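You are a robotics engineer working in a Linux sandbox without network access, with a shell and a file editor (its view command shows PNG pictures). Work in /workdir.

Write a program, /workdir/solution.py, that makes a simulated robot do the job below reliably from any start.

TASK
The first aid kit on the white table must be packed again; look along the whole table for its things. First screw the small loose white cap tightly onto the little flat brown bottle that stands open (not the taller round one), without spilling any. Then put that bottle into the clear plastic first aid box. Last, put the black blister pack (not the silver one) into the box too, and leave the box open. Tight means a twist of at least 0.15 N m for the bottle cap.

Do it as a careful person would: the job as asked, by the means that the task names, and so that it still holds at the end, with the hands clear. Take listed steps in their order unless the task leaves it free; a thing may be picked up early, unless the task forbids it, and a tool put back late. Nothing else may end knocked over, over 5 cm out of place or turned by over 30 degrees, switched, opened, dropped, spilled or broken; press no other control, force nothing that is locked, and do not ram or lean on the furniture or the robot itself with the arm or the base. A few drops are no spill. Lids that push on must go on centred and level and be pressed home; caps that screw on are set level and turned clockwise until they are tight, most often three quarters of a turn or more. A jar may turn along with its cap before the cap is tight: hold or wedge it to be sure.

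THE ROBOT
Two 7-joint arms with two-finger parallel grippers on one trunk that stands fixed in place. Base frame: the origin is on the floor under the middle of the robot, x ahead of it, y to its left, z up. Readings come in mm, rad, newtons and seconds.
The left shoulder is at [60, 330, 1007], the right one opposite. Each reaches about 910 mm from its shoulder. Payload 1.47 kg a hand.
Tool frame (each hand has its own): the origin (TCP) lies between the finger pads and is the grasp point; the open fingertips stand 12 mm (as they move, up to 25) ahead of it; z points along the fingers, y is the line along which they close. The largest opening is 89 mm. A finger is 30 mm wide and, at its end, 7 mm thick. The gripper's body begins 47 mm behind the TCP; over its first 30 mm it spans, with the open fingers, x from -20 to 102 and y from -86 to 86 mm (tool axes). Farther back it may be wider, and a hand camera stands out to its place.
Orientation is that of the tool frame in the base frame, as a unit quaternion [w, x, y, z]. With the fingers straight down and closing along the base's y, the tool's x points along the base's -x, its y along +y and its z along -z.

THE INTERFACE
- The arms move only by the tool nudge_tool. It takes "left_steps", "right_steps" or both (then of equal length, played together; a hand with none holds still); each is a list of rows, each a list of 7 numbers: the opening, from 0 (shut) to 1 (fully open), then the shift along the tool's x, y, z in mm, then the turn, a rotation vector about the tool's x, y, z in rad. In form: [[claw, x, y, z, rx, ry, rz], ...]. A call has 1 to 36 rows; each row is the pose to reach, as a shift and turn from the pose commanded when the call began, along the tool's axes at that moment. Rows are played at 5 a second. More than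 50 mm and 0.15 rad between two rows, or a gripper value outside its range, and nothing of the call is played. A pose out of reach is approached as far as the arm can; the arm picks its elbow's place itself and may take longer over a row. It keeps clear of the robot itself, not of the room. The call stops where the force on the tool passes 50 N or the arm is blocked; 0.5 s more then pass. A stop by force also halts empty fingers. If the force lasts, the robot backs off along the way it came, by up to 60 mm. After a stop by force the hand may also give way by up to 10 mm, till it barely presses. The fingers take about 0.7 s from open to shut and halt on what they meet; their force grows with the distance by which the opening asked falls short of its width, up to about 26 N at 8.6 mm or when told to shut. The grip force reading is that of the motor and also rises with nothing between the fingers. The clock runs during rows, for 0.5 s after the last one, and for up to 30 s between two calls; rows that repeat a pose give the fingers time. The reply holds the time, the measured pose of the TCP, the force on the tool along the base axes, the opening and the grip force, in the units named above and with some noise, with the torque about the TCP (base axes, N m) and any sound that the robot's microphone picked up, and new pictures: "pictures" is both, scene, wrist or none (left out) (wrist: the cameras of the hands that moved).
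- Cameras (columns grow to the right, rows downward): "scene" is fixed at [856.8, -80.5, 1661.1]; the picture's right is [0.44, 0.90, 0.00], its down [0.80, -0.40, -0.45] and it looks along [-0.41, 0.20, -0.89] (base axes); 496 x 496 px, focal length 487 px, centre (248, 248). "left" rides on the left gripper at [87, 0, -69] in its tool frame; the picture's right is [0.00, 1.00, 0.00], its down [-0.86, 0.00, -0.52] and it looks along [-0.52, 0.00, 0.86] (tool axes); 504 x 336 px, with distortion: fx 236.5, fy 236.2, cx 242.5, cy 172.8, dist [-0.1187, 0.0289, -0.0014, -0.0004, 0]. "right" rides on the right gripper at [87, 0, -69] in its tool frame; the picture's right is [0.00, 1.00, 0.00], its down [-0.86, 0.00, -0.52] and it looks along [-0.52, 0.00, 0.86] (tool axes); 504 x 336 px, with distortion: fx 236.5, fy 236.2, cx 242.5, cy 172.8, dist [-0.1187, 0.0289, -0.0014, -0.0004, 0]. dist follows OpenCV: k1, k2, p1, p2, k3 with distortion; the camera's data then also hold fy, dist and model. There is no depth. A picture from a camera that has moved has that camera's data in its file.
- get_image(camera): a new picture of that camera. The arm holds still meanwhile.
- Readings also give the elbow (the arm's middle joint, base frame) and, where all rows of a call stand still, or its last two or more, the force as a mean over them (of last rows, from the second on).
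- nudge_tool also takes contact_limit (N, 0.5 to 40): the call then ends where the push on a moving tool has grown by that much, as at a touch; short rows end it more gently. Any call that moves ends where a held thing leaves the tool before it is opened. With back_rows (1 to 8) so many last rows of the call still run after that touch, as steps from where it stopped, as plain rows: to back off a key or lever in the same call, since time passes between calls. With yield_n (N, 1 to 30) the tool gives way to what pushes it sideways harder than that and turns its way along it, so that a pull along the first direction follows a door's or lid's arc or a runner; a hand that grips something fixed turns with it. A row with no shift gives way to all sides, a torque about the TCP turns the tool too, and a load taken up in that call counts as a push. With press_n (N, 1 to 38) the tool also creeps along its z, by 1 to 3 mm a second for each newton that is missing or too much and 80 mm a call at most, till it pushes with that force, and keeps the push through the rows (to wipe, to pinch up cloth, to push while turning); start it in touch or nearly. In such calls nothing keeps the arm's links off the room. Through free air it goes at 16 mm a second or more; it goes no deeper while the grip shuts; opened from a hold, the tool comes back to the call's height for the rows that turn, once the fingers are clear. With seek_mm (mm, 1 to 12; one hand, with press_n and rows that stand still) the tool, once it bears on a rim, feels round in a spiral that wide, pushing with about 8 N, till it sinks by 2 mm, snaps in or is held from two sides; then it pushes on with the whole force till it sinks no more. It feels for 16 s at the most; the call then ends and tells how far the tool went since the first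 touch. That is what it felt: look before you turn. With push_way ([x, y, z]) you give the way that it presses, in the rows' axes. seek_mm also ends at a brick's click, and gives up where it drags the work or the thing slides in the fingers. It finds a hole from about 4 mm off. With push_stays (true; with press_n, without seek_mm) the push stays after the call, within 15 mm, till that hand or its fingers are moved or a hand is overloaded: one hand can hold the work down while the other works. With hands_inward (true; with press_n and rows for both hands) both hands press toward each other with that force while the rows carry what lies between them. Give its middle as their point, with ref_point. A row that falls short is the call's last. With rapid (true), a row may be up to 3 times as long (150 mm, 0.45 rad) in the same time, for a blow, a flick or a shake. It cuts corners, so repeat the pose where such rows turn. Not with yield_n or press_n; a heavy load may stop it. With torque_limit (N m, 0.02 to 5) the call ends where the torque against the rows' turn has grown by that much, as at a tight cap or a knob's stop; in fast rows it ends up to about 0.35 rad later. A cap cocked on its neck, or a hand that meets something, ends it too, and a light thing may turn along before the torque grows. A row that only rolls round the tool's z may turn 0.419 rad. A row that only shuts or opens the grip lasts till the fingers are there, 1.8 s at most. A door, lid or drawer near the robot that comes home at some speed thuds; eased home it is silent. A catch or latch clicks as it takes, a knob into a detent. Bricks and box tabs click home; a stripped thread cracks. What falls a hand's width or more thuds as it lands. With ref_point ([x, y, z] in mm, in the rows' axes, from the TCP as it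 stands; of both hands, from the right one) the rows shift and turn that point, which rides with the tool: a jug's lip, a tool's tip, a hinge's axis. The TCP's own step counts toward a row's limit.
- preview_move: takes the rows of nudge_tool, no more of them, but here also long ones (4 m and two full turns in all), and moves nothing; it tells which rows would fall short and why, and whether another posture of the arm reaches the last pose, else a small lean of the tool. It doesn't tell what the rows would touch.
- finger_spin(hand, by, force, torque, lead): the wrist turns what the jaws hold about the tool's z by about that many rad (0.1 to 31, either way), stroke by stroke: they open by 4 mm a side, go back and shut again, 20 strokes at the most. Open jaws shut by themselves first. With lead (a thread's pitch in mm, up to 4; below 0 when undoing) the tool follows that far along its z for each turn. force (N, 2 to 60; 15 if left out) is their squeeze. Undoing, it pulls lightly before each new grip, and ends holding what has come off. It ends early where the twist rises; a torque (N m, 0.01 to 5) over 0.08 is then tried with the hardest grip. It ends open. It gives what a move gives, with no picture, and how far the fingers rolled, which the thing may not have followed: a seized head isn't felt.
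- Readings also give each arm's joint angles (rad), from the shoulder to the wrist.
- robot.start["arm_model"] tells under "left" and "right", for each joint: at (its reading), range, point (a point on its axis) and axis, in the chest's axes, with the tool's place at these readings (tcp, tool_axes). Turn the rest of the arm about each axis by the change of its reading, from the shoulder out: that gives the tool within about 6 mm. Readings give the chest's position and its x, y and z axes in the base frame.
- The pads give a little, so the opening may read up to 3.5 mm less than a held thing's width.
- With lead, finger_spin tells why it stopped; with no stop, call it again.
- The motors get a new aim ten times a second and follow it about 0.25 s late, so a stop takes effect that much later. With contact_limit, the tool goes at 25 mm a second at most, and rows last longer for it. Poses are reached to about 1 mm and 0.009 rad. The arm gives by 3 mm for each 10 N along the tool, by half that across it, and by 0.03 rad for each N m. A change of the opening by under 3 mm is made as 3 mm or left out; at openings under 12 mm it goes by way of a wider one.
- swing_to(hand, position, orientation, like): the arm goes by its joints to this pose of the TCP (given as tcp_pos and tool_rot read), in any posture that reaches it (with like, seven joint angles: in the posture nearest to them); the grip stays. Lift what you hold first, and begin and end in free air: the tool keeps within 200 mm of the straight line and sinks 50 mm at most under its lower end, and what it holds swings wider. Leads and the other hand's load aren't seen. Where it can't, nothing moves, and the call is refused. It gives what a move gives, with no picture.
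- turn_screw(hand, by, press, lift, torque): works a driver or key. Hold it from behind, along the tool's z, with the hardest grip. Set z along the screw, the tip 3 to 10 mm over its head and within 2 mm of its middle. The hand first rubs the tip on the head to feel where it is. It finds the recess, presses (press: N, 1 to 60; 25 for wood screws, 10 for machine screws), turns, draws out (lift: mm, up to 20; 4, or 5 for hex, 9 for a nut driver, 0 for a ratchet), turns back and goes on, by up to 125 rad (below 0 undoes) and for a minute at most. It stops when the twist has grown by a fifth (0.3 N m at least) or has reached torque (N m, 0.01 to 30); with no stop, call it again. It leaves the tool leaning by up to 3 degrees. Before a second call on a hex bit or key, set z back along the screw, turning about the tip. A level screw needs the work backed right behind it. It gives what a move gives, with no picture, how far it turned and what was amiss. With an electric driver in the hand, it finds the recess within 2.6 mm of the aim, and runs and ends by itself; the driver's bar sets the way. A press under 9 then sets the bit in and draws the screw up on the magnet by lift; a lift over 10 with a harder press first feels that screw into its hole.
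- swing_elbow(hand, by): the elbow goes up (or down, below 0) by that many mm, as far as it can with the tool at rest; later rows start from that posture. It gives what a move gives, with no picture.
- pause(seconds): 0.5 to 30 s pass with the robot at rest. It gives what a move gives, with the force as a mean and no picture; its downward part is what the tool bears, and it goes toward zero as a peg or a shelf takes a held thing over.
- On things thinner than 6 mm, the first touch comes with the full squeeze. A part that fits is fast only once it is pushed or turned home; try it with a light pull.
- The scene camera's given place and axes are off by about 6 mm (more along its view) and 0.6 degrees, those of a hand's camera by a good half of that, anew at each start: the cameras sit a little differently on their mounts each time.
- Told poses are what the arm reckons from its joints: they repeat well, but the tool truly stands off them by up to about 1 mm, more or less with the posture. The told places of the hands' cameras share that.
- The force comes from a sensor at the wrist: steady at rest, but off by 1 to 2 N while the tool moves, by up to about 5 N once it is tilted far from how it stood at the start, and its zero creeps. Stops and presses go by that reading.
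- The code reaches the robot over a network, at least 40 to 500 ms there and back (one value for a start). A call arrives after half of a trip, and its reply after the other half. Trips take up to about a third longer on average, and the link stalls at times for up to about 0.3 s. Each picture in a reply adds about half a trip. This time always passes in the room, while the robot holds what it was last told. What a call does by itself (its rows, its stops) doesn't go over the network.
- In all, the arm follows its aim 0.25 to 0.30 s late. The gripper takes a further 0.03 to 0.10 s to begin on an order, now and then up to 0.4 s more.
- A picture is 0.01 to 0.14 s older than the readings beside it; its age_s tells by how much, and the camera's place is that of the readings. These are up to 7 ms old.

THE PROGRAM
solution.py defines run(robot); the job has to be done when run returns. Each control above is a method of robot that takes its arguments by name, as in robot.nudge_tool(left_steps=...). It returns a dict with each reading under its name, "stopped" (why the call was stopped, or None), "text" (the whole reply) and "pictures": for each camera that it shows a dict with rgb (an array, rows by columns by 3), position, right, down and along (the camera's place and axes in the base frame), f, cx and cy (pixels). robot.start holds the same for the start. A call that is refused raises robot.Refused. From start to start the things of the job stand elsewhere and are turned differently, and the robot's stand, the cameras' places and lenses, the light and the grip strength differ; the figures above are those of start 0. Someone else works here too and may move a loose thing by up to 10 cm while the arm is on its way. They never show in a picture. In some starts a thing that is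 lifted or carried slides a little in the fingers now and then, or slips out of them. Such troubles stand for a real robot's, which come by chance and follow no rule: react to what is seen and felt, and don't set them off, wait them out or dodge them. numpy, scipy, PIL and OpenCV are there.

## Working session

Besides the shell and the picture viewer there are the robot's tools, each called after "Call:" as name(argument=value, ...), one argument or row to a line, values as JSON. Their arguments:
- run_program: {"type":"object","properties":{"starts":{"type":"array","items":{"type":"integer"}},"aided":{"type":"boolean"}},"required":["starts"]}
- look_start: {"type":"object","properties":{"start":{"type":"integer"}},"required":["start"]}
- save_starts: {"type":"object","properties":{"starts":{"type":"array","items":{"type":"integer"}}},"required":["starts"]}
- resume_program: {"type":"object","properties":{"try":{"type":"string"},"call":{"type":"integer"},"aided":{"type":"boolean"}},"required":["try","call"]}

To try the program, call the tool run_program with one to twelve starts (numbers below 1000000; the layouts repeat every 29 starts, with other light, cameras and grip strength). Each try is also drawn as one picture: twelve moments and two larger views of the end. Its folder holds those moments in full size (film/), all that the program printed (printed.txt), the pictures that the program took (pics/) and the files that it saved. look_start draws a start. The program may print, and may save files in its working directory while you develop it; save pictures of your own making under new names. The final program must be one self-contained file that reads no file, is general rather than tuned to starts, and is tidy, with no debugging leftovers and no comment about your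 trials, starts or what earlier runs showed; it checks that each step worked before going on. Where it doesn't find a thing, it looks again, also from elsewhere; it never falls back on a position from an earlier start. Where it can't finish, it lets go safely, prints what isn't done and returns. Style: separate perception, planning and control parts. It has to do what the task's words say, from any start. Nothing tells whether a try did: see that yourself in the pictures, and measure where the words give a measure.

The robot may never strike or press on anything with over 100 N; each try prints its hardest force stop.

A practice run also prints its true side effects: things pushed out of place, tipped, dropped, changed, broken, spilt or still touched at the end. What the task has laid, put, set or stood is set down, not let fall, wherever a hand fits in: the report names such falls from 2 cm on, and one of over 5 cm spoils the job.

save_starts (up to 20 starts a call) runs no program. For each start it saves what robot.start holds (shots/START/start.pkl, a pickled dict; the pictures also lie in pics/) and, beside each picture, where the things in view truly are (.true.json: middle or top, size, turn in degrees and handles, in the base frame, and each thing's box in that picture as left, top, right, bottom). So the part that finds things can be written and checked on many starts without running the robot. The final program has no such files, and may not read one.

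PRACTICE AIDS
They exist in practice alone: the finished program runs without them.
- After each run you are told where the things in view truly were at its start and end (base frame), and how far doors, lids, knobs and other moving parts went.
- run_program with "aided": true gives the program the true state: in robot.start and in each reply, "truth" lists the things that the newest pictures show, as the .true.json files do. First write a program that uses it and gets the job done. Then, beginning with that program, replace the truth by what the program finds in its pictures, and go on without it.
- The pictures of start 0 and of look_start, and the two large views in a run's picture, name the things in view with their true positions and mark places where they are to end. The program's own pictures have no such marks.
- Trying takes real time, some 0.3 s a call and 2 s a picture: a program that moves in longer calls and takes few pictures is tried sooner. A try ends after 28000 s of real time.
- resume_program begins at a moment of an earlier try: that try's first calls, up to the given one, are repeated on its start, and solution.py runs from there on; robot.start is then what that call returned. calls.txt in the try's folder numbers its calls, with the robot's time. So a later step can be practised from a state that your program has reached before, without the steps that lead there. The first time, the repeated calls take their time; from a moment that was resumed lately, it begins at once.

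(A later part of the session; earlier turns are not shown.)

View /workdir/v/a.png

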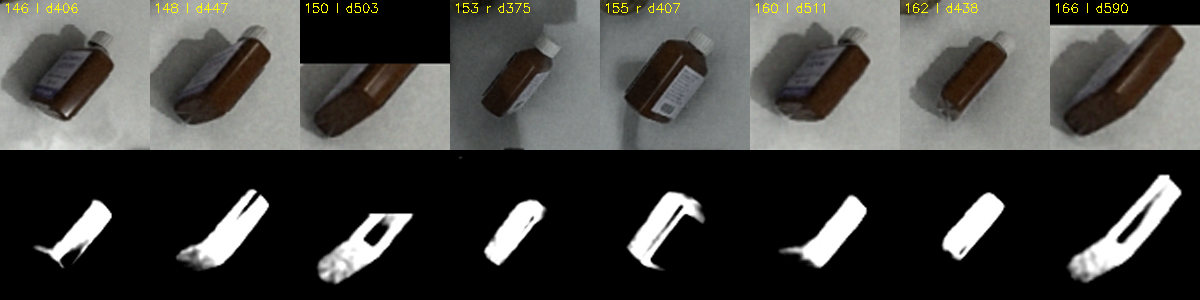

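```bash
cd /workdir/dev; ls; wc -l src/*; cat build.sh; cat src/a_head.py
```

```text
__pycache__
build.sh
cam.py
ds.py
e1.py
e10.py
e11.py
e12.py
e13.py
e2.py
e3.py
e4.py
e5.py
e6.py
e7.py
e8.py
e9.py
errs.py
final_v1.py
final_v5.py
kin.py
lg.sh
lib.py
mk.sh
p
p.sh
pc.sh
plancheck.py
sfm.py
sheet.py
slides.py
src
src_v1
src_v2
src_v3
src_v4
src_v5
src_v6
sub.py
t.py
x.sh
x1.py
x2.py
  153 src/a_head.py
  556 src/b_perception.py
  595 src/c_planning.py
  176 src/d_control.py
  379 src/e_task.py
   29 src/y_truth.py
   58 src/z_dev.py
 1946 total
#!/bin/bash
# build.sh truth|dev|final
cd /workdir/dev/src
case $1 in
truth) cat a_head.py y_truth.py c_planning.py d_control.py e_task.py z_dev.py;;
dev) cat a_head.py b_perception.py c_planning.py d_control.py e_task.py z_dev.py;;
final) cat a_head.py b_perception.py c_planning.py d_control.py e_task.py;;
esac > ${2:-/workdir/solution.py}
python3 -m py_compile ${2:-/workdir/solution.py}
"""Pack the first aid kit: cap the flat brown bottle, then put it and the black blister pack into the box.

Parts: geometry, perception (pictures to places), planning (places to poses), control (poses to robot calls)
and the job, which strings them together and checks every step. Units: mm, rad, N; base frame.
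"""
from dataclasses import dataclass, field
from functools import partial
from itertools import combinations, groupby, islice, product, takewhile
from typing import NamedTuple

import cv2
import numpy as np
from scipy import ndimage, optimize
from scipy.spatial import cKDTree
from scipy.spatial.transform import Rotation

rad = np.radians

# The workplace.
TABLE_Z = 730.0
CLEAR_Z = TABLE_Z + 125          # fingertips at this height pass over the box and the bottle
SWING_Z = TABLE_Z + 250          # joint-space swings begin and end at this height
FREE_Y = 505.0                   # a wall stands beside the table's left end; the room is free up to here

# The things of the job.
BOTTLE_HALF = (26.0, 14.0)
BOTTLE_SHOULDER = 68.0
BOTTLE_HEIGHT = 87.0
CAP_RADIUS = 11.5
CAP_HEIGHT = 14.0
CAP_SEAT_DEPTH = 8.0             # how far the cap sinks over the neck before its thread bears
THREAD_PITCH = 3.0
PACK_HALF = (32.0, 29.5)
PACK_HEIGHT = 4.0
LID_HALF = (85.0, 124.0)         # the box stands in its upturned black lid
LID_HEIGHT = 11.0
FLOOR_HALF = (69.0, 109.0)
FLOOR_HEIGHT = 5.5
MOUTH_HALF = (75.0, 114.0)
RIM_HALF = (81.0, 120.0)
RIM_HEIGHT = 77.0

FULL_OPENING = 88.8
FINGER_HALF = 15.0
UP = np.array([0.0, 0.0, 1.0])


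# ======================================================================================================
# Geometry
# ======================================================================================================

def wrap(angle, period=2 * np.pi):
    return (angle + period / 2) % period - period / 2


def heading(yaw):
    return np.array([np.cos(yaw), np.sin(yaw)])


def turned(points, yaw):
    """Plane points turned about the origin."""
    c, s = np.cos(yaw), np.sin(yaw)
    return np.asarray(points, float) @ np.array([[c, s], [-s, c]])


def at_height(points, z):
    """Plane points as space points."""
    points = np.asarray(points, float)
    return np.concatenate([points, np.full(points.shape[:-1] + (1,), float(z))], axis=-1)


def distance(a, b):
    return float(np.linalg.norm(np.subtract(a, b)))


def ring(radius, count=24):
    return radius * heading(np.arange(count) * 2 * np.pi / count).T


def outline(half, step=8.0):
    """Points round a rectangle with these half sides."""
    corners = np.array([(1, 1), (-1, 1), (-1, -1), (1, -1), (1, 1)]) * half
    return np.vstack([np.linspace(a, b, int(distance(a, b) / step) + 1, endpoint=False)
                      for a, b in zip(corners, corners[1:])])


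class Place(NamedTuple):
    """Where a thing stands: its middle, the heading of its first axis and the height of its foot."""
    xy: np.ndarray
    yaw: float = 0.0
    z: float = TABLE_Z

    def points(self, local, height=0.0):
        return at_height(self.xy + turned(local, self.yaw), self.z + height)

    def local(self, xy):
        return turned(np.asarray(xy)[..., :2] - self.xy, -self.yaw)


class Pose(NamedTuple):
    """A tool pose. yaw is the heading of the camera's side; tilt leans the fingers from straight down that way."""
    position: np.ndarray
    yaw: float
    tilt: float = 0.0

    @property
    def axes(self):
        c, s, cy, sy = np.cos(self.tilt), np.sin(self.tilt), np.cos(self.yaw), np.sin(self.yaw)
        return np.array([[cy * c, sy, cy * s], [sy * c, -cy, sy * s], [s, 0.0, -c]])

    def point(self, local):
        return self.position + np.asarray(local, float) @ self.axes.T

    def shifted(self, shift):
        return self._replace(position=self.position + shift)

    def raised(self, height):
        return self.shifted(height * UP)

    def with_point_at(self, local, point):
        """The same attitude, moved so that a point of the tool lies at a given place."""
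        return self.shifted(point - self.point(local))

    def towards(self, other, step, turn):
        """Evenly spaced poses on the straight way to another pose, the last being that pose."""
        angle = np.hypot(other.yaw - self.yaw, other.tilt - self.tilt)
        count = int(max(1, np.ceil(distance(self.position, other.position) / step), np.ceil(angle / turn)))
        return [Pose(*(a + (b - a) * k / count for a, b in zip(self, other))) for k in range(1, count + 1)]


def fingertip(opening):
    """How far the fingertips stand ahead of the TCP: they swing forward on their links as they close."""
    return np.sqrt(55.0 ** 2 - (opening / 2 - 8.9) ** 2) - 30.0


def hand_blocks(opening):
    """The gripper as blocks in the tool frame, mirrored in y: lower corners and upper corners."""
    gap, tip = opening / 2, fingertip(opening)
    knuckle_back, knuckle_out = 61.5 + 0.23 * opening, 55.5 - 0.13 * opening
    links = [[-11, gap, tip - knuckle_back - 12, 11, gap + 16 + (knuckle_out - 16) * (part + 0.15),
              tip - 40 - (knuckle_back - 40) * part] for part in np.arange(6) / 6]
    blocks = np.array(links + [
        [-16, gap, tip - 12, 16, gap + 9, tip],                     # fingertip
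        [-16, gap, -45, 16, gap + 16, tip - 7],                     # finger
        [-29, 0, -100, 29, 54, -45],                                # body
        [-40, 0, -160, 40, 54, -100],
        [-48, 0, -280, 48, 52, -160],                               # wrist
        [-58, 0, -121, 0, 19, -81],                                 # block on the back
        [30, 0, -130, 90, 12, -90],                                 # camera and its bracket
        [76, 0, -100, 114, 20, -66]], float)
    return blocks[:, :3], blocks[:, 3:]
```

```bash
cd /workdir/dev; sed -n 1,420p src/b_perception.py
```

```text
# ======================================================================================================
# Perception
# ======================================================================================================

def sample(image, pixels):
    """An image's values at any array of pixel positions."""
    rows = np.float32(pixels).reshape(len(pixels), -1, 2)
    values = cv2.remap(image, rows, None, cv2.INTER_LINEAR, borderMode=cv2.BORDER_REPLICATE)
    return values.reshape(pixels.shape[:-1] + image.shape[2:])


class Camera(NamedTuple):
    origin: np.ndarray
    axes: np.ndarray        # columns: the picture's right, its down, and the line of sight
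    lens: np.ndarray        # fx, fy, cx, cy
    distortion: np.ndarray

    @classmethod
    def of(cls, picture):
        axes = Rotation.from_matrix(np.array([picture["right"], picture["down"], picture["along"]]).T).as_matrix()
        lens = np.array([picture["f"], picture.get("fy", picture["f"]), picture["cx"], picture["cy"]])
        return cls(np.array(picture["position"], float), axes, lens, np.array(picture.get("dist", np.zeros(5)), float))

    def corrected(self, error):
        """The camera shifted along and turned about its own axes."""
        return self._replace(origin=self.origin + self.axes @ error[:3], axes=self.axes @ cv2.Rodrigues(error[3:])[0])

    def seen_from(self, position, axes):
        return self._replace(origin=(self.origin - position) @ axes, axes=axes.T @ self.axes)

    def project(self, points):
        local = (np.asarray(points, float) - self.origin) @ self.axes
        x, y = np.moveaxis(np.clip(local[..., :2] / np.maximum(local[..., 2:], 1.0), -3, 3), -1, 0)
        k1, k2, p1, p2, k3 = self.distortion
        r2 = np.minimum(x * x + y * y, 2.5)
        gain = 1 + r2 * (k1 + r2 * (k2 + r2 * k3)) + 2 * (p1 * y + p2 * x)
        return np.stack([x * gain + p2 * r2, y * gain + p1 * r2], axis=-1) * self.lens[:2] + self.lens[2:]

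    def at_level(self, pixels, z):
        """Where the rays through some pixels meet a level plane."""
        flat = ((np.reshape(pixels, (-1, 1, 2)) - self.lens[2:]) / self.lens[:2])
        rays = at_height(cv2.undistortPoints(flat, np.eye(3), self.distortion)[:, 0], 1.0) @ self.axes.T
        return (self.origin + rays * (z - self.origin[2]) / np.minimum(rays[:, 2:], -0.02))[:, :2]


def normals_of(tangents):
    """The unit normals that point out of an outline with these tangents."""
    return tangents[:, ::-1] * (1, -1) / np.maximum(np.linalg.norm(tangents, axis=1, keepdims=True), 1e-9)


def steepest_fall(image, pixels, normals, reach, or_rise=False):
    """For each point of an outline: how far out along its normal an image falls most steeply, and by how much."""
    steps = np.arange(-reach - 1, reach + 1.01, 0.25)
    across = pixels[:, None] + steps[:, None] * normals[:, None]
    profile = np.mean([sample(image, across + aside * normals_of(normals)[:, None]) for aside in (-2, 0, 2)], axis=0)
    falls = profile[:, :-8] - profile[:, 8:]
    falls = np.abs(falls) if or_rise else falls
    best = falls.argmax(axis=1)[:, None]
    strongest = np.take_along_axis(falls, best, 1)
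    weights = np.clip(falls - 0.6 * strongest, 1e-9, None) * (np.abs(np.arange(falls.shape[1]) - best) <= 6)
    return weights @ steps[4:-4] / weights.sum(axis=1), strongest[:, 0]


# ---- the hand cameras' mounts ----

# The edges that outline a finger in its hand's camera, from the inner side of its tip (tool axes).
FINGER_EDGES = [((15, 9.2, -27), (15, 9.1, -18)), ((15, 8.3, -12), (15, 8.2, -3)), ((15, 5.8, -0.75), (15, 2.4, -0.75)),
                ((10, 0, -1.6), (-11, 0, -1.6)), ((-13.5, 0, -4), (-13.5, 0, -26))]
MOUNT_SPREAD = np.array([3.0, 3.0, 5.0, 0.0015, 0.0015, 0.004])


def mount_error(camera, darkness, opening):
    """How a hand's camera (given in the tool frame) is off its told place, from where it sees its own fingers."""
    finger = np.vstack([np.linspace(a, b, 8) for a, b in FINGER_EDGES]) + (0, opening / 2, fingertip(opening))
    ways = np.repeat([np.subtract(b, a) / distance(a, b) for a, b in FINGER_EDGES], 8, axis=0)
    points, ways = np.vstack([finger, finger * (1, -1, 1)]), np.vstack([-ways, ways * (1, -1, 1)])
    error = np.zeros(6)
    for reach in (28, 20, 12, 6, 3, 2):
        pixels = camera.corrected(error).project(points)
        normals = normals_of(camera.corrected(error).project(points + ways) - pixels)
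        targets = pixels + normals * steepest_fall(darkness, pixels, normals, reach)[0][:, None]

        def misfit(guess):
            return np.r_[np.sum((camera.corrected(guess).project(points) - targets) * normals, axis=1) / 0.4,
                         guess / MOUNT_SPREAD]

        error = optimize.least_squares(misfit, error, loss="soft_l1", x_scale=MOUNT_SPREAD).x
    return error, float(np.percentile(np.abs(misfit(error)[:-6]), 80)) * 0.4


# ---- pictures ----

class View:
    """A hand camera's picture, freed of its colour cast and scaled so that the white table is about 1."""

    def __init__(self, rgb, camera, own_hand):
        rgb = rgb.astype(np.float32) + 0.5
        grey = rgb.mean(axis=2)
        light = grey > np.percentile(grey, 45)
        self.camera, self.clear = camera, ~own_hand
        self.colour = rgb / np.median(rgb[light] / grey[light, None], axis=0) / np.percentile(grey, 70)
        self.shade = np.log(cv2.GaussianBlur(self.colour.mean(axis=2), (0, 0), 0.6) + 0.06)
        red, green, blue = np.moveaxis(cv2.GaussianBlur(self.colour, (0, 0), 0.9), 2, 0)
        redness = (red - green) / ((red + green + blue) / 3 + 0.05)
        self.brown = np.clip((redness - 0.12) / 0.2, 0, 1) * np.clip((0.37 - green) / 0.1, 0, 1) * self.clear

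    def shows(self, pixels):
        """Which pixel positions lie in the picture and clear of the hand."""
        columns, rows = np.moveaxis(np.round(pixels).astype(int), -1, 0)
        height, width = self.clear.shape
        within = (columns > 0) & (columns < width - 1) & (rows > 0) & (rows < height - 1)
        return within & self.clear[rows * within, columns * within]

    def outside(self, clouds, margin):
        """The pixels that show neither the hand nor any of some things, given as point clouds."""
        masks = [~silhouette(self.camera, cloud, self.clear.shape, margin) for cloud in clouds]
        return np.all([self.clear, *masks], axis=0)

    def laid_flat(self, image, points):
        """An image's values at a grid of space points; nan where the view does not show them."""
        pixels = self.camera.project(points)
        values = sample(image, pixels)
        values[~self.shows(pixels)] = np.nan
        return values


def silhouette(camera, points, size, margin=0):
    """The pixels that the hull of some space points takes up, and a margin round them."""
    mask = np.zeros(size, np.uint8)
    cv2.fillConvexPoly(mask, cv2.convexHull(np.round(camera.project(points)).astype(np.int32)), 1)
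    return cv2.dilate(mask, np.ones((2 * margin + 1,) * 2)) > 0


def hand_mask(camera, opening, size):
    """The pixels that the fingers and the gripper's body take up; the camera is given in the tool frame."""
    blocks = np.maximum(hand_blocks(opening), (-np.inf, 0, -60)).transpose(1, 2, 0)[:9]
    return np.any([silhouette(camera, np.array(list(product(*block))) * (1, side, 1), size)
                   for block in blocks for side in (-1, 1)], axis=0)


def grid(low, high, step):
    return np.stack(np.meshgrid(*(np.arange(a, b + step / 2, step) for a, b in zip(low, high)), indexing="ij"), axis=-1)


def peaks(scores, least, most=20):
    """(score, index) for the highest peaks of a map."""
    smooth = ndimage.gaussian_filter(scores, 0.7)
    tops = zip(*np.nonzero((smooth == ndimage.maximum_filter(smooth, 9)) & (scores > least)))
    return sorted(((float(scores[top]), top) for top in tops), reverse=True)[:most]


# ---- things that are known by their outline ----

class Outline(NamedTuple):
    """The edge of a thing's level top, which is lighter (contrast over 0) or darker than what lies round it."""
    points: np.ndarray
    normals: np.ndarray
    levels: tuple           # the heights at which its edge shows on the camera's side and on the far side
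    contrast: float
    margin: float           # the search compares spots this far inside and outside of the edge
    yaws: tuple = (0.0,)
    either_way: bool = False    # shadows may turn the contrast round

    @classmethod
    def disc(cls, radius, *rest):
        return cls(ring(radius), ring(1.0), *rest)

    @classmethod
    def rectangle(cls, half, corner, *rest):
        normals = np.repeat(np.round(ring(1.0, 4)), 8, axis=0)
        parts = np.tile(np.linspace(-1, 1, 8), 4)[:, None]
        return cls(normals * half + normals[:, ::-1] * np.subtract(half, corner) * parts, normals, *rest)

    def search(self, views, low, high, z):
        """(score, place) for the places in an area that look most like the thing, the best first."""
        step = self.margin / 2
        border = int((np.linalg.norm(self.points, axis=1).max() + self.margin) / step) + 2
        spots = grid(low - border * step, high + border * step, step)
        shades = [view.laid_flat(view.shade, at_height(spots, z + np.mean(self.levels))) for view in views]
        spots = spots[border:-border, border:-border]
        rows, columns = spots.shape[:2]
        scores = []
        for yaw in self.yaws:
            total, count = np.zeros((2, rows, columns), np.float32)
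            rims = (turned(self.points + side * self.margin * self.normals, yaw) for side in (-1, 1))
            inner, outer = (np.round(rim / step).astype(int) + border for rim in rims)
            for shade, ((a, b), (c, d)) in product(shades, zip(inner, outer)):
                steps = (shade[a:a + rows, b:b + columns] - shade[c:c + rows, d:d + columns]) / self.contrast
                seen = np.isfinite(steps)
                total += np.fmin(np.fmax(steps, -1), 1) * seen
                count += seen
            scores.append(total / np.maximum(count, 0.7 * len(self.points) * min(len(views), 2)))
        best, turns = np.max(scores, axis=0), np.argmax(scores, axis=0)
        return [(score, Place(spots[peak], self.yaws[turns[peak]], z)) for score, peak in peaks(best, 0.3)]

    def _edges(self, view, place, reach):
        """For the outline's points: their heights; their edges' pixels, normals and strengths; which are in view."""
        facing = np.sum((place.local(view.camera.origin) - self.points) * self.normals, axis=1) > 0
        heights = np.where(facing, *self.levels)
        pixels, beside = (view.camera.project(place.points(points) + heights[:, None] * UP)
                          for points in (self.points, self.points + turned(self.normals, -np.pi / 2)))
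        normals = normals_of(beside - pixels)
        reach = 1.5 + reach * np.median(np.linalg.norm(beside - pixels, axis=1))
        shifts, falls = steepest_fall(view.shade / self.contrast, pixels, normals, reach, self.either_way)
        shown = view.shows(pixels + 2 * normals) & view.shows(pixels - 2 * normals)
        return heights, pixels + shifts[:, None] * normals, normals, np.clip(2 * falls, 0, 1) * shown, shown

    def fit(self, views, place):
        """The share of the outline that the views bear out at the nearby place that suits them best, and that place."""
        for reach in (self.margin, self.margin / 3, 0):
            edges = [(view, *self._edges(view, place, reach)) for view in views]

            def moved(change):
                return place._replace(xy=place.xy + change[:2], yaw=place.yaw + change[2] / 50 * (len(self.yaws) > 1))

            def misses(change):
                points = moved(change).points(self.points)
                return np.vstack([(view.camera.project(points + heights[:, None] * UP) - pixels) * normals
                                  for view, heights, pixels, normals, _, _ in edges]).sum(axis=1)

            weights, shown = (np.concatenate([edge[k] for edge in edges]) for k in (4, 5))
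            change = optimize.least_squares(lambda change: np.r_[weights * misses(change), change / 30], np.zeros(3),
                                            loss="cauchy" if reach == 0 else "soft_l1", f_scale=0.6).x
            support = np.sum(weights * (np.abs(misses(change)) < 1.2)) / max(shown.sum(), 0.7 * len(self.points))
            place = moved(change)
        return support, place


LID = Outline.rectangle((84.3, 123.7), 32, (5.0, LID_HEIGHT), -0.4, 10.0, rad(np.arange(-90, 90, 6)))
PACK = Outline.rectangle((31.0, 28.5), 6, (1.0, -3.5), -0.7, 5.0, rad(np.arange(0, 180, 9)))
CAP = Outline.disc(CAP_RADIUS, (CAP_HEIGHT - 1,) * 2, 0.12, 3.0, (0.0,), True)
MOUTH = Outline.disc(6.2, (BOTTLE_HEIGHT,) * 2, -0.25, 1.6)


# ---- the bottle, which is known by its brown glass ----

class Glass:
    """The bottle's surface as a mesh, to compare with the brown in a view."""
    # Cross sections from the foot to the middle of the mouth: cells up to it, height, half sides and squareness.
    SECTIONS = np.array([(0, 1, 24.2, 12.5, 5), (12, 60, 25.5, 13.3, 5), (15, 63.5, 24.5, 12.5, 5),
                         (20, 70, 20.5, 8.5, 3.8), (25, 73.5, 7.7, 7.7, 2), (29, 87, 7.7, 7.7, 2),
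                         (30, 87, 6.2, 6.2, 2), (32, 87, 0.5, 0.5, 2)])
    LABEL = (21.5, 60.0)    # half width and top

    def __init__(self):
        cells, *columns = self.SECTIONS.T
        rows = np.arange(cells[-1] + 1)[:, None]
        height, length, width, squareness = (np.interp(rows, cells, values) for values in columns)
        x, y = heading(np.linspace(0, 2 * np.pi, 49))
        scale = (np.abs(x) ** squareness + np.abs(y) ** squareness) ** (-1 / squareness)
        self.mesh = np.stack(np.broadcast_arrays(length * x * scale, width * y * scale, height), axis=-1)
        self.middles, *diagonals = self._cells(self.mesh)
        self.normals = np.cross(*diagonals)
        self.normals /= np.linalg.norm(self.normals, axis=-1, keepdims=True)
        self.bare = (np.abs(self.middles[..., 0]) > self.LABEL[0]) | (self.middles[..., 2] > self.LABEL[1])
        self.neck, self.mouth = self.middles[..., 2] > 73.5, np.linalg.norm(self.middles[..., :2], axis=-1) < 6

    @staticmethod
    def _cells(mesh):
        """The middle and the two diagonals of each cell of a mesh."""
        a, b, c, d = mesh[:-1, :-1], mesh[:-1, 1:], mesh[1:, 1:], mesh[1:, :-1]
        return (a + b + c + d) / 4, c - a, d - b

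    def _compare(self, view, place, capped):
        """In pixels: the brown that a bottle at a place explains, and the brown that it should show and does not."""
        if not view.shows(view.camera.project(place.points(ring(30, 4), 60))).any():
            return 0.0, 0.0
        mesh = place.points(self.mesh[..., :2]) + self.mesh[..., 2:] * UP
        pixels, one, other = self._cells(view.camera.project(mesh))
        areas = np.maximum(one[..., 1] * other[..., 0] - one[..., 0] * other[..., 1], 0) / 2 * view.shows(pixels)
        rays = np.r_[place.local(view.camera.origin), view.camera.origin[2] - place.z] - self.middles
        # The neck, or the cap on it, hides the glass whose rays to the camera pass through it.
        radius, top = (CAP_RADIUS, BOTTLE_HEIGHT + 2) if capped else (8.2, BOTTLE_HEIGHT)
        levels = np.linspace(75, top, 4)[:, None, None]
        rises = np.maximum(levels - self.middles[..., 2], 0) / np.maximum(rays[..., 2], 1)
        apart = np.linalg.norm(self.middles[..., :2] + rises[..., None] * rays[..., :2], axis=-1).min(axis=0)
        areas = areas * np.where(self.neck, not capped, self.bare * np.clip((apart - radius) / 2 + 0.5, 0, 1))
        # Glass that is seen at a glance mirrors its surroundings, and need not look brown.
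        facing = np.sum(rays * self.normals, axis=-1) / np.linalg.norm(rays, axis=-1)
        sure = np.clip((facing - np.where(self.middles[..., 2] < 62, 0.4, 0.1)) / 0.25, 0.05, 1) * ~self.mouth
        brown = sample(view.brown, pixels)
        return np.sum(areas * brown ** 2), np.sum(areas * sure * (1 - brown) ** 2)

    def _gain(self, views, place, capped):
        return sum(np.subtract(*self._compare(view, place, capped)) for view in views)

    def likeness(self, views, place, capped):
        """From 0 to 1: how well the bottle's glass and the brown near it cover each other."""
        shared, whole = 0.0, 30.0
        for view in views:
            explained, missing = self._compare(view, place, capped)
            halo = np.vstack([place.points(ring(38), height) for height in (0, BOTTLE_HEIGHT + 12)])
            shared += explained
            whole += missing + max(explained, np.sum(view.brown[silhouette(view.camera, halo, view.clear.shape)] ** 2))
        return shared / whole

    def search(self, views, z):
        """Spots where a bottle may stand: under the patches of brown, or of brown on both sides of a cap."""
        for view, reach in product(views, (3, 21)):
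            joined = cv2.dilate(cv2.erode(np.uint8(view.brown > 0.5), np.ones((2, 2))), np.ones((reach, reach)))
            _, _, stats, middles = cv2.connectedComponentsWithStats(joined)
            for middle in middles[1:][stats[1:, cv2.CC_STAT_AREA] > (reach + 7) ** 2]:
                yield from (view.camera.at_level(middle, z + height)[0] for height in (68, 45))

    def guess(self, views, xy, z, capped):
        """The best of a few places round a spot."""
        shifts, yaws = [np.zeros(2), *ring(9, 5)], rad(np.arange(0, 180, 36))
        return max((Place(xy + shift, yaw, z) for shift, yaw in product(shifts, yaws)),
                   key=lambda place: self._gain(views, place, capped))

    def fit(self, views, place, capped):
        """The nearby place that explains most of the brown."""
        def placed(values):
            return Place(values[:2], values[2] / 30, place.z)

        guess = np.r_[place.xy, 30 * place.yaw]
        for span in (8.0, 3.0):
            options = {"initial_simplex": guess + span * np.eye(4, 3), "xatol": span / 16, "fatol": np.inf}
            guess = optimize.minimize(lambda values: -self._gain(views, placed(values), capped), guess,
                                      method="Nelder-Mead", options=options).x
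        return placed(guess)


GLASS = Glass()


def greys(view, points):
    """The brightness at those of some space points that a view shows."""
    pixels = view.camera.project(points)
    return sample(view.colour, pixels).mean(axis=-1)[view.shows(pixels)]


def tint(colour):
    return np.ptp(colour, axis=-1) / (colour.mean(axis=-1) + 0.15)


def patch(radius):
    return np.vstack([ring(radius * part, 12) for part in (0.33, 0.66, 1.0)])


def slopes(shade):
    """An image's gradient, with strong edges counting little more than faint ones."""
    gradient = np.dstack(np.gradient(cv2.GaussianBlur(shade, (0, 0), 0.8)))
    return np.nan_to_num(gradient / (np.linalg.norm(gradient, axis=2, keepdims=True) + 0.05)).astype(np.float32)


def drawn_cap(foot, step):
    """How a white cap on bare table looks, laid flat at the height of its top: the top lit, the side in shade."""
    spots = grid((-17 * step,) * 2, (17 * step,) * 2, step)
    top, *lower = (np.linalg.norm(spots - part * foot, axis=2) - CAP_RADIUS for part in np.linspace(0, 1, 5))
    around = -0.15 * np.exp(-np.maximum(lower[-1], 0) / 6)
    side = np.clip(0.5 - np.min(lower, axis=0) / step, 0, 1)
    return (around * (1 - side) - 0.4 * side) * np.clip(0.5 + top / step, 0, 1)


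def search_cap(views, area, step=1.5, tile=40):
    """(score, place) for the spots of an area that look most like the cap in the two views that show it best."""
    spots = grid(area.low - 17 * step, area.high + 17 * step, step)
    maps = np.zeros((len(views), spots.shape[0] - 34, spots.shape[1] - 34), np.float32)
    for view, likeness in zip(views, maps):
        shade = view.laid_flat(view.shade, at_height(spots, TABLE_Z + CAP_HEIGHT))
        shown, origin = ndimage.minimum_filter(np.isfinite(shade), 17)[17:-17, 17:-17], view.camera.origin
        behind = spots + (spots - origin[:2]) * CAP_HEIGHT / (origin[2] - TABLE_Z - CAP_HEIGHT)
        seen = slopes(shade) * area.on_table(behind, 5)[..., None]
        for row, column in product(*(range(0, size, tile) for size in likeness.shape)):
            part = np.s_[row:row + tile, column:column + tile]
            if shown[part].any():
                towards = origin - at_height(spots[17:, 17:][part].mean(axis=(0, 1)), TABLE_Z)
                expected = slopes(drawn_cap(towards[:2] * CAP_HEIGHT / towards[2], step))
                window = seen[row:row + tile + 34, column:column + tile + 34]
                likeness[part] = cv2.matchTemplate(window, expected, cv2.TM_CCORR_NORMED) * shown[part]
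    if len(views) > 1:
        maps = np.sort(ndimage.maximum_filter(maps, (1, 3, 3)), axis=0)[-2:]
    return [(score, Place(spots[17:, 17:][peak])) for score, peak in peaks(maps.mean(axis=0), 0.3)]


# ---- the things of the job ----

class Area(NamedTuple):
    """Where a thing is looked for: a rectangle behind the table's edge, on the box's floor or outside the box."""
    low: np.ndarray
    high: np.ndarray
    box: Place = None
    inside: bool = False
    edge: Place = None

    @classmethod
    def round(cls, xy, radius, box=None, inside=False):
        return cls(xy - radius, xy + radius, box, inside)

    @property
    def z(self):
        return TABLE_Z + FLOOR_HEIGHT * self.inside

    def on_table(self, xy, inset):
        return np.full(xy.shape[:-1], True) if self.edge is None else self.edge.local(xy)[..., 0] > inset

    def holds(self, xy):
        in_box = self.box is not None and np.all(np.abs(self.box.local(xy)) < MOUTH_HALF)
        return np.all(self.low <= xy) and np.all(xy <= self.high) and self.on_table(xy, -8) and in_box == self.inside


def best_of(rated, least):
    score, place = max(rated, key=lambda pair: pair[0], default=(0, None))
    return place if score > least else None


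def find_box(views, area, near=None):
    place = best_of(LID.search(views, area.low, area.high, TABLE_Z), 0.66)
    shifts = [np.zeros(2), *ring(7, 6)]
    return place and best_of([LID.fit(views, place._replace(xy=place.xy + shift)) for shift in shifts], 0.4)


def is_black(view, pack):
    """Whether each quarter of the pack's place that a view shows is black, and darker than what lies round it."""
    quarters = [greys(view, pack.points(patch(10) + middle, 2)) for middle in product((-15, 15), repeat=2)]
    quarters, around = [np.median(grey) for grey in quarters if len(grey) > 12], greys(view, pack.points(ring(48, 48)))
    return len(quarters) > 1 and len(around) > 12 and max(quarters) < min(0.22, 0.62 * np.percentile(around, 60))
```

```bash
cd /workdir/dev; sed -n 420,560p src/b_perception.py; cat src/d_control.py
```

```text
def rim_share(view, pack):
    """The share of the pack's outline along which a view shows its thin light rim."""
    across = PACK.points[:, None] + np.arange(-7, 7.1, 0.5)[:, None] * PACK.normals[:, None]
    shade = view.laid_flat(view.shade, pack.points(across, 1))
    return float(np.mean(np.any(shade[:, 6:-6] - np.maximum(shade[:, :-12], shade[:, 12:]) > 0.2, axis=1)))


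def find_pack(views, area, near=None):
    """The pack is the one black square of its size; the silver pack is light. On the box's dark floor its rim tells."""
    guesses = [place for _, place in PACK.search(views, area.low, area.high, area.z) if area.holds(place.xy)]
    fits = [PACK.fit(views, guess._replace(yaw=guess.yaw + turn))
            for guess in guesses[:4] + [near] * (near is not None) for turn in (0, np.pi / 2)]
    fits = [(support, place) for support, place in fits
            if area.holds(place.xy) and any(is_black(view, place) for view in views)]
    if area.inside:
        return best_of([(max(rim_share(view, place) for view in views), place) for _, place in fits], 0.55)
    return best_of(fits, 0.45)


def find_cap(views, area, near=None):
    if near and distance(views[0].camera.origin, near.points((0, 0))) < 185:
        # From close by the cap lies in the hand's shadow, and only its rim shows that it is still there.
        support, seen = CAP.fit(views, near)
        return near if support > 0.55 and distance(seen.xy, near.xy) < 3 else None
    place = best_of([(score + 0.1 * (near is not None and distance(place.xy, near.xy) < 10), place)
                     for score, place in search_cap(views, area) if area.holds(place.xy)], 0.6)
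    return place and CAP.fit(views, place)[1]


def find_bottle(views, area, near=None, capped=False):
    spots = []
    for spot in GLASS.search(views, area.z):
        if area.holds(spot) and all(distance(spot, other) > 14 for other in spots):
            spots.append(spot)
    guesses = sorted((GLASS.guess(views, xy, area.z, capped) for xy in spots),
                     key=lambda place: -GLASS.likeness(views, place, capped))[:3]
    guesses += [guess._replace(yaw=guess.yaw + turn) for guess in guesses[:1] for turn in rad([-30, 30])]
    places = [GLASS.fit(views, guess, capped) for guess in guesses + [near] * (near is not None)]
    return best_of([(GLASS.likeness(views, place, capped), place) for place in places if area.holds(place.xy)], 0.55)


FINDERS = {"box": find_box, "pack": find_pack, "cap": find_cap, "bottle": find_bottle,
           "capped bottle": partial(find_bottle, capped=True)}


def find_neck(view, bottle):
    """The middle of the open bottle's mouth, which shows as a black disc in the brown."""
    guess = best_of(MOUTH.search([view], bottle.xy - 10, bottle.xy + 10, bottle.z), 0.4)
    place = guess and best_of([MOUTH.fit([view], guess)], 0.5)
    return place and place.xy


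def wears_cap(views, bottle):
    """Whether the bottle's top is white rather than black."""
    top = np.concatenate([greys(view, bottle.points(patch(5), BOTTLE_HEIGHT + 1)) for view in views])
    return len(top) > 0 and np.median(top) > 0.3


# ---- what else is there ----

def taken_spots(spots, verdicts):
    """The spots of a grid that some view shows as taken (1) and none as free (0), without specks; nan is for unseen."""
    taken = np.fmin.reduce(verdicts + [np.full(spots.shape[:2], np.nan)]) > 0.5
    taken = ndimage.binary_opening(ndimage.binary_closing(taken, iterations=2), np.ones((3, 3)))
    thinned = (np.indices(taken.shape) % 3 == 0).all(axis=0) | ~ndimage.binary_erosion(taken)
    return spots[taken & thinned][:, :2]


def box_contents(views, box, known):
    """The spots of the box's floor that are taken by other things than the known ones, given as point clouds."""
    spots, verdicts = box.points(grid(np.negative(FLOOR_HALF), FLOOR_HALF, 2.0), FLOOR_HEIGHT + 14), []
    for view in views:
        inner = box.points(outline(np.subtract(FLOOR_HALF, 5)), FLOOR_HEIGHT)
        floor = silhouette(view.camera, inner, view.clear.shape) & view.outside(known, 4)
        if floor.sum() > 1000:
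            shade = view.shade - np.median(view.shade[floor])
            red, green, blue = np.moveaxis(np.log(cv2.GaussianBlur(view.colour, (0, 0), 2.0) + 0.03), 2, 0)
            warmth = red - (green + blue) / 2
            tinted = np.abs(warmth - np.median(warmth[floor])) > 0.07
            other = (shade > 0.55) | (shade < -0.45) | (tinted & (shade < 0.2))
            verdicts.append(view.laid_flat(np.float32(np.where(floor, other, np.nan)), spots))
    return taken_spots(spots, verdicts)


def table_clutter(views, area, edge, known):
    """The spots of the table where coloured or black things lie, other than the known ones, given as point clouds."""
    spots, verdicts = at_height(grid(area.low, area.high, 4.0), TABLE_Z + 12), []
    for view in views:
        colour = cv2.GaussianBlur(view.colour, (0, 0), 1.2)
        other = (tint(colour) > 0.2) | (colour.mean(axis=2) < 0.22)
        verdicts.append(view.laid_flat(np.float32(np.where(view.outside(known, 4), other, np.nan)), spots))
    spots = taken_spots(spots, verdicts)
    return spots[edge.local(spots)[:, 0] > 12]


def table_edge(views, things, step=2.0):
    """The table's front edge, facing inward: the line in front of some spots of it that two views agree on.

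    The two views are taken from different distances, so that they disagree on lines at any other height.
    """
    pairs = [(a, b) for a, b in combinations(range(len(views)), 2)
             if abs(views[a].camera.origin[0] - views[b].camera.origin[0]) > 60]
    low, high = np.min(things, axis=0), np.max(things, axis=0)
    spots, rated = grid((-330, -300), (-4, 300), step), []
    for yaw in rad(np.arange(-8, 8.1, 0.5)):
        frame, lines = Place(np.array([low[0], (low[1] + high[1]) / 2]), yaw), []
        for view in views:
            shade = view.laid_flat(view.shade, frame.points(spots))
            slope = ndimage.convolve1d(np.gradient(shade, axis=0), np.ones(7) / 7, axis=1)
            strength = np.clip(np.abs(slope) / 0.025, 0, 1)
            line = np.nansum(strength, axis=1) / np.maximum(np.isfinite(strength).sum(axis=1), 200 / step)
            lines.append(ndimage.maximum_filter1d(line - ndimage.median_filter(line, 15), 3))
        agreed = ndimage.uniform_filter1d(np.max([np.minimum(lines[a], lines[b]) for a, b in pairs], axis=0), 3)
        rated.append((agreed.max(), Place(frame.points((spots[agreed.argmax(), 0, 0], 0))[:2], yaw)))
    return best_of(rated, 0.27)


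class Eyes:
    """Takes pictures with the hands' cameras, and learns from the first ones how each camera sits on its mount."""

    def __init__(self, link):
        self.link = link
        self.errors = {"left": np.zeros(6), "right": np.zeros(6)}
        self.open_handed = {"left": [], "right": []}

    def view(self, hand):
        picture = self.link.call("get_image", camera=hand.side)["pictures"][hand.side]
        camera, rgb, earlier = Camera.of(picture), picture["rgb"], self.open_handed[hand.side]
        mounted = camera.seen_from(hand.pose.position, hand.axes)
        if hand.width > FULL_OPENING - 0.5 and len(earlier) < 3:
            earlier.append(rgb.mean(axis=2, dtype=np.float32))
            error, misfit = mount_error(mounted, -np.max(earlier, axis=0), hand.width)
            if misfit < 1.2:
                self.errors[hand.side] = error
        error = self.errors[hand.side]
        return View(rgb, camera.corrected(error), hand_mask(mounted.corrected(error), hand.width, rgb.shape[:2]))
# ======================================================================================================
# Control
# ======================================================================================================

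class Setback(Exception):
    """A step did not work, and is to be tried again from a fresh look."""


class Link:
    """The robot's controls, with the newest readings."""

    def __init__(self, robot):
        self.robot, self.readings = robot, dict(robot.start)

    def call(self, control, **arguments):
        try:
            reply = getattr(self.robot, control)(**arguments)
        except self.robot.Refused as refusal:
            raise Setback(f"{control} was refused: {refusal}") from refusal
        self.readings.update(reply)
        return reply


class Hand:
    """Moves and feels with one hand."""
    MOST_ROWS = 36

    def __init__(self, link, arm):
        self.link, self.arm, self.side = link, arm, arm.side
        self.opening = FULL_OPENING                 # as asked for
        self.yaw = np.pi                            # tells which whole turn the wrist is in
        self.way_out = []                           # poses that lead back to free air

    def _read(self, name):
        return np.array(self.link.readings[f"{self.side}_{name}"])

    @property
    def axes(self):
        return Rotation.from_quat(np.roll(self._read("tool_rot"), -1)).as_matrix()

    @property
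    def pose(self):
        axes = self.axes
        yaw = self.yaw + wrap(np.arctan2(axes[0, 1], -axes[1, 1]) - self.yaw)
        return Pose(self._read("tcp_pos"), yaw, np.arctan2(axes[2, 0], -axes[2, 2]))

    @property
    def width(self):
        return float(self._read("gripper_width"))

    @property
    def twist(self):
        """The torque against a clockwise turn about the vertical."""
        return float(self._read("torque")[2])

    def holds(self, width, squeeze=6.0):
        return abs(self.width - width) < 5 and self._read("gripper_force") > squeeze

    def _play(self, poses, **options):
        """Go through poses as rows; tells why the robot stopped early, if it did."""
        for start in range(0, len(poses), self.MOST_ROWS):
            here, axes, part = self.pose, self.axes, poses[start:start + self.MOST_ROWS]
            rows = [[self.opening / FULL_OPENING, *(pose.position - here.position) @ axes,
                     *Rotation.from_matrix(axes.T @ pose.axes).as_rotvec()] for pose in part]
            reply = self.link.call("nudge_tool", pictures="none", **options,
                                   **{f"{self.side}_steps": np.array(rows).tolist()})
            self.yaw = (here.yaw + part[-1].yaw) / 2
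            if reply["stopped"]:
                return reply["stopped"]
        return None

    def try_move(self, target, step=45.0, turn=0.13, **options):
        poses = self.pose.towards(target, step, turn) + [target]
        while len(poses) > 20 and abs(poses[-1].yaw - self.pose.yaw) > 2.4:      # a row turns by under half a turn
            stop, poses = self._play(poses[:16], **options), poses[16:]
            if stop:
                return stop
        return self._play(poses, **options)

    def move(self, target, **options):
        stop = self.try_move(target, **options)
        if stop or distance(self.pose.position, target.position) > 8:
            raise Setback(f"the {self.side} hand did not get through: {stop or 'out of reach'}")

    def feel_down(self, depth, force=3.0):
        """Sink slowly until the hand or what it holds touches; tells whether it did."""
        return self.try_move(self.pose.raised(-depth), step=1.0, contact_limit=force) is not None

    def set_fingers(self, opening, pose=None):
        self.opening = float(np.clip(opening, 0, FULL_OPENING))
        pose = pose or self.pose
        return self._play([pose] * 4)

    def seek(self, radius):
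        """Press lightly and feel round until what is held sinks into place."""
        self._play([self.pose] * 3, press_n=6, seek_mm=radius)

    def swing(self, pose):
        joints = self.arm.posture(pose)
        if joints is None:
            raise Setback(f"the {self.side} arm has no posture for a pose")
        orientation = np.roll(Rotation.from_matrix(pose.axes).as_quat(), 1)
        reply = self.link.call("swing_to", hand=self.side, position=pose.position.tolist(),
                               orientation=orientation.tolist(), like=joints.tolist())
        self.yaw = pose.yaw
        if reply["stopped"]:
            raise Setback(f"the {self.side} arm's swing was stopped: {reply['stopped']}")

    def withdraw(self):
        """Go back up to free air."""
        if self.pose.position[2] < SWING_Z - 30:
            if not self.way_out and over(self.pose, self.width).position[2] > self.pose.position[2] + 5:
                self.way_out = [over(self.pose, self.width)]
            while self.way_out:
                self.move(self.way_out.pop(0))
            self.move(self.arm.entry(self.pose))
        self.way_out = []

    def travel(self, pose, opening=None):
        """Go to a pose by way of free air, arriving in the plain posture."""
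        self.withdraw()
        self.swing(self.arm.entry(pose))
        self.opening = self.opening if opening is None else opening
        self.move(pose)

    def park(self):
        rest = Pose(np.array([430.0, self.arm.base[1] - 10 * self.arm.sign, SWING_Z + 40]), 0.0, 0.0)
        if distance(self.pose.position, rest.position) > 10:
            self.withdraw()
            self.swing(rest)

    def grasp(self, pose, grip):
        """Go down round a thing and close on it; tells whether it is held."""
        self.move(pose, step=3, contact_limit=3)
        self.set_fingers(grip.width + 8, pose)
        for opening in grip.closing:
            self.set_fingers(opening, pose)
            if self.holds(grip.width, 12):
                break
        return self.holds(grip.width)

    def carry(self, pose, grip, step):
        """Move with a thing in the fingers; tells whether it is still there."""
        for _ in range(3):
            stop = self.try_move(pose, step=step, turn=step / 170)
            if not self.holds(grip.width):
                self.set_fingers(self.opening)
                if not self.holds(grip.width):
                    return False
            elif stop:
                break
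            if not stop:
                return True
        raise Setback(f"the {self.side} hand did not get through with its load")

    def drag(self, way):
        """Press lightly on what lies under the fingertips and slide it along a way."""
        if not self.feel_down(16, force=2.5):
            raise Setback("the fingertips found nothing to press on")
        start = self.pose
        way = [start] + [pose.raised(start.position[2] - pose.position[2]) for pose in way]
        poses = [pose for a, b in zip(way, way[1:]) for pose in a.towards(b, 6, 0.04)]
        stop = self._play(poses + way[-1:] * 2, press_n=4)
        if stop:
            raise Setback(f"the sliding was stopped: {stop}")

    def set_down(self, release):
        """Lower what is held until it bears, and let go. It may hang lower in the fingers than it was taken."""
        high = self.pose.position[2] - release.position[2] > SLIDE_ROOM + 6
        if not (high and self.try_move(release.raised(SLIDE_ROOM), step=5, contact_limit=4)):
            self.try_move(release.raised(-6), step=1.5, contact_limit=3)
        if abs(self.pose.position[2] - release.position[2] - SLIDE_ROOM / 2) > SLIDE_ROOM / 2 + 5:
            raise Setback("what is held does not bear where it should")
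        self.set_fingers(self.width + 10, self.pose.raised(0.5))
```

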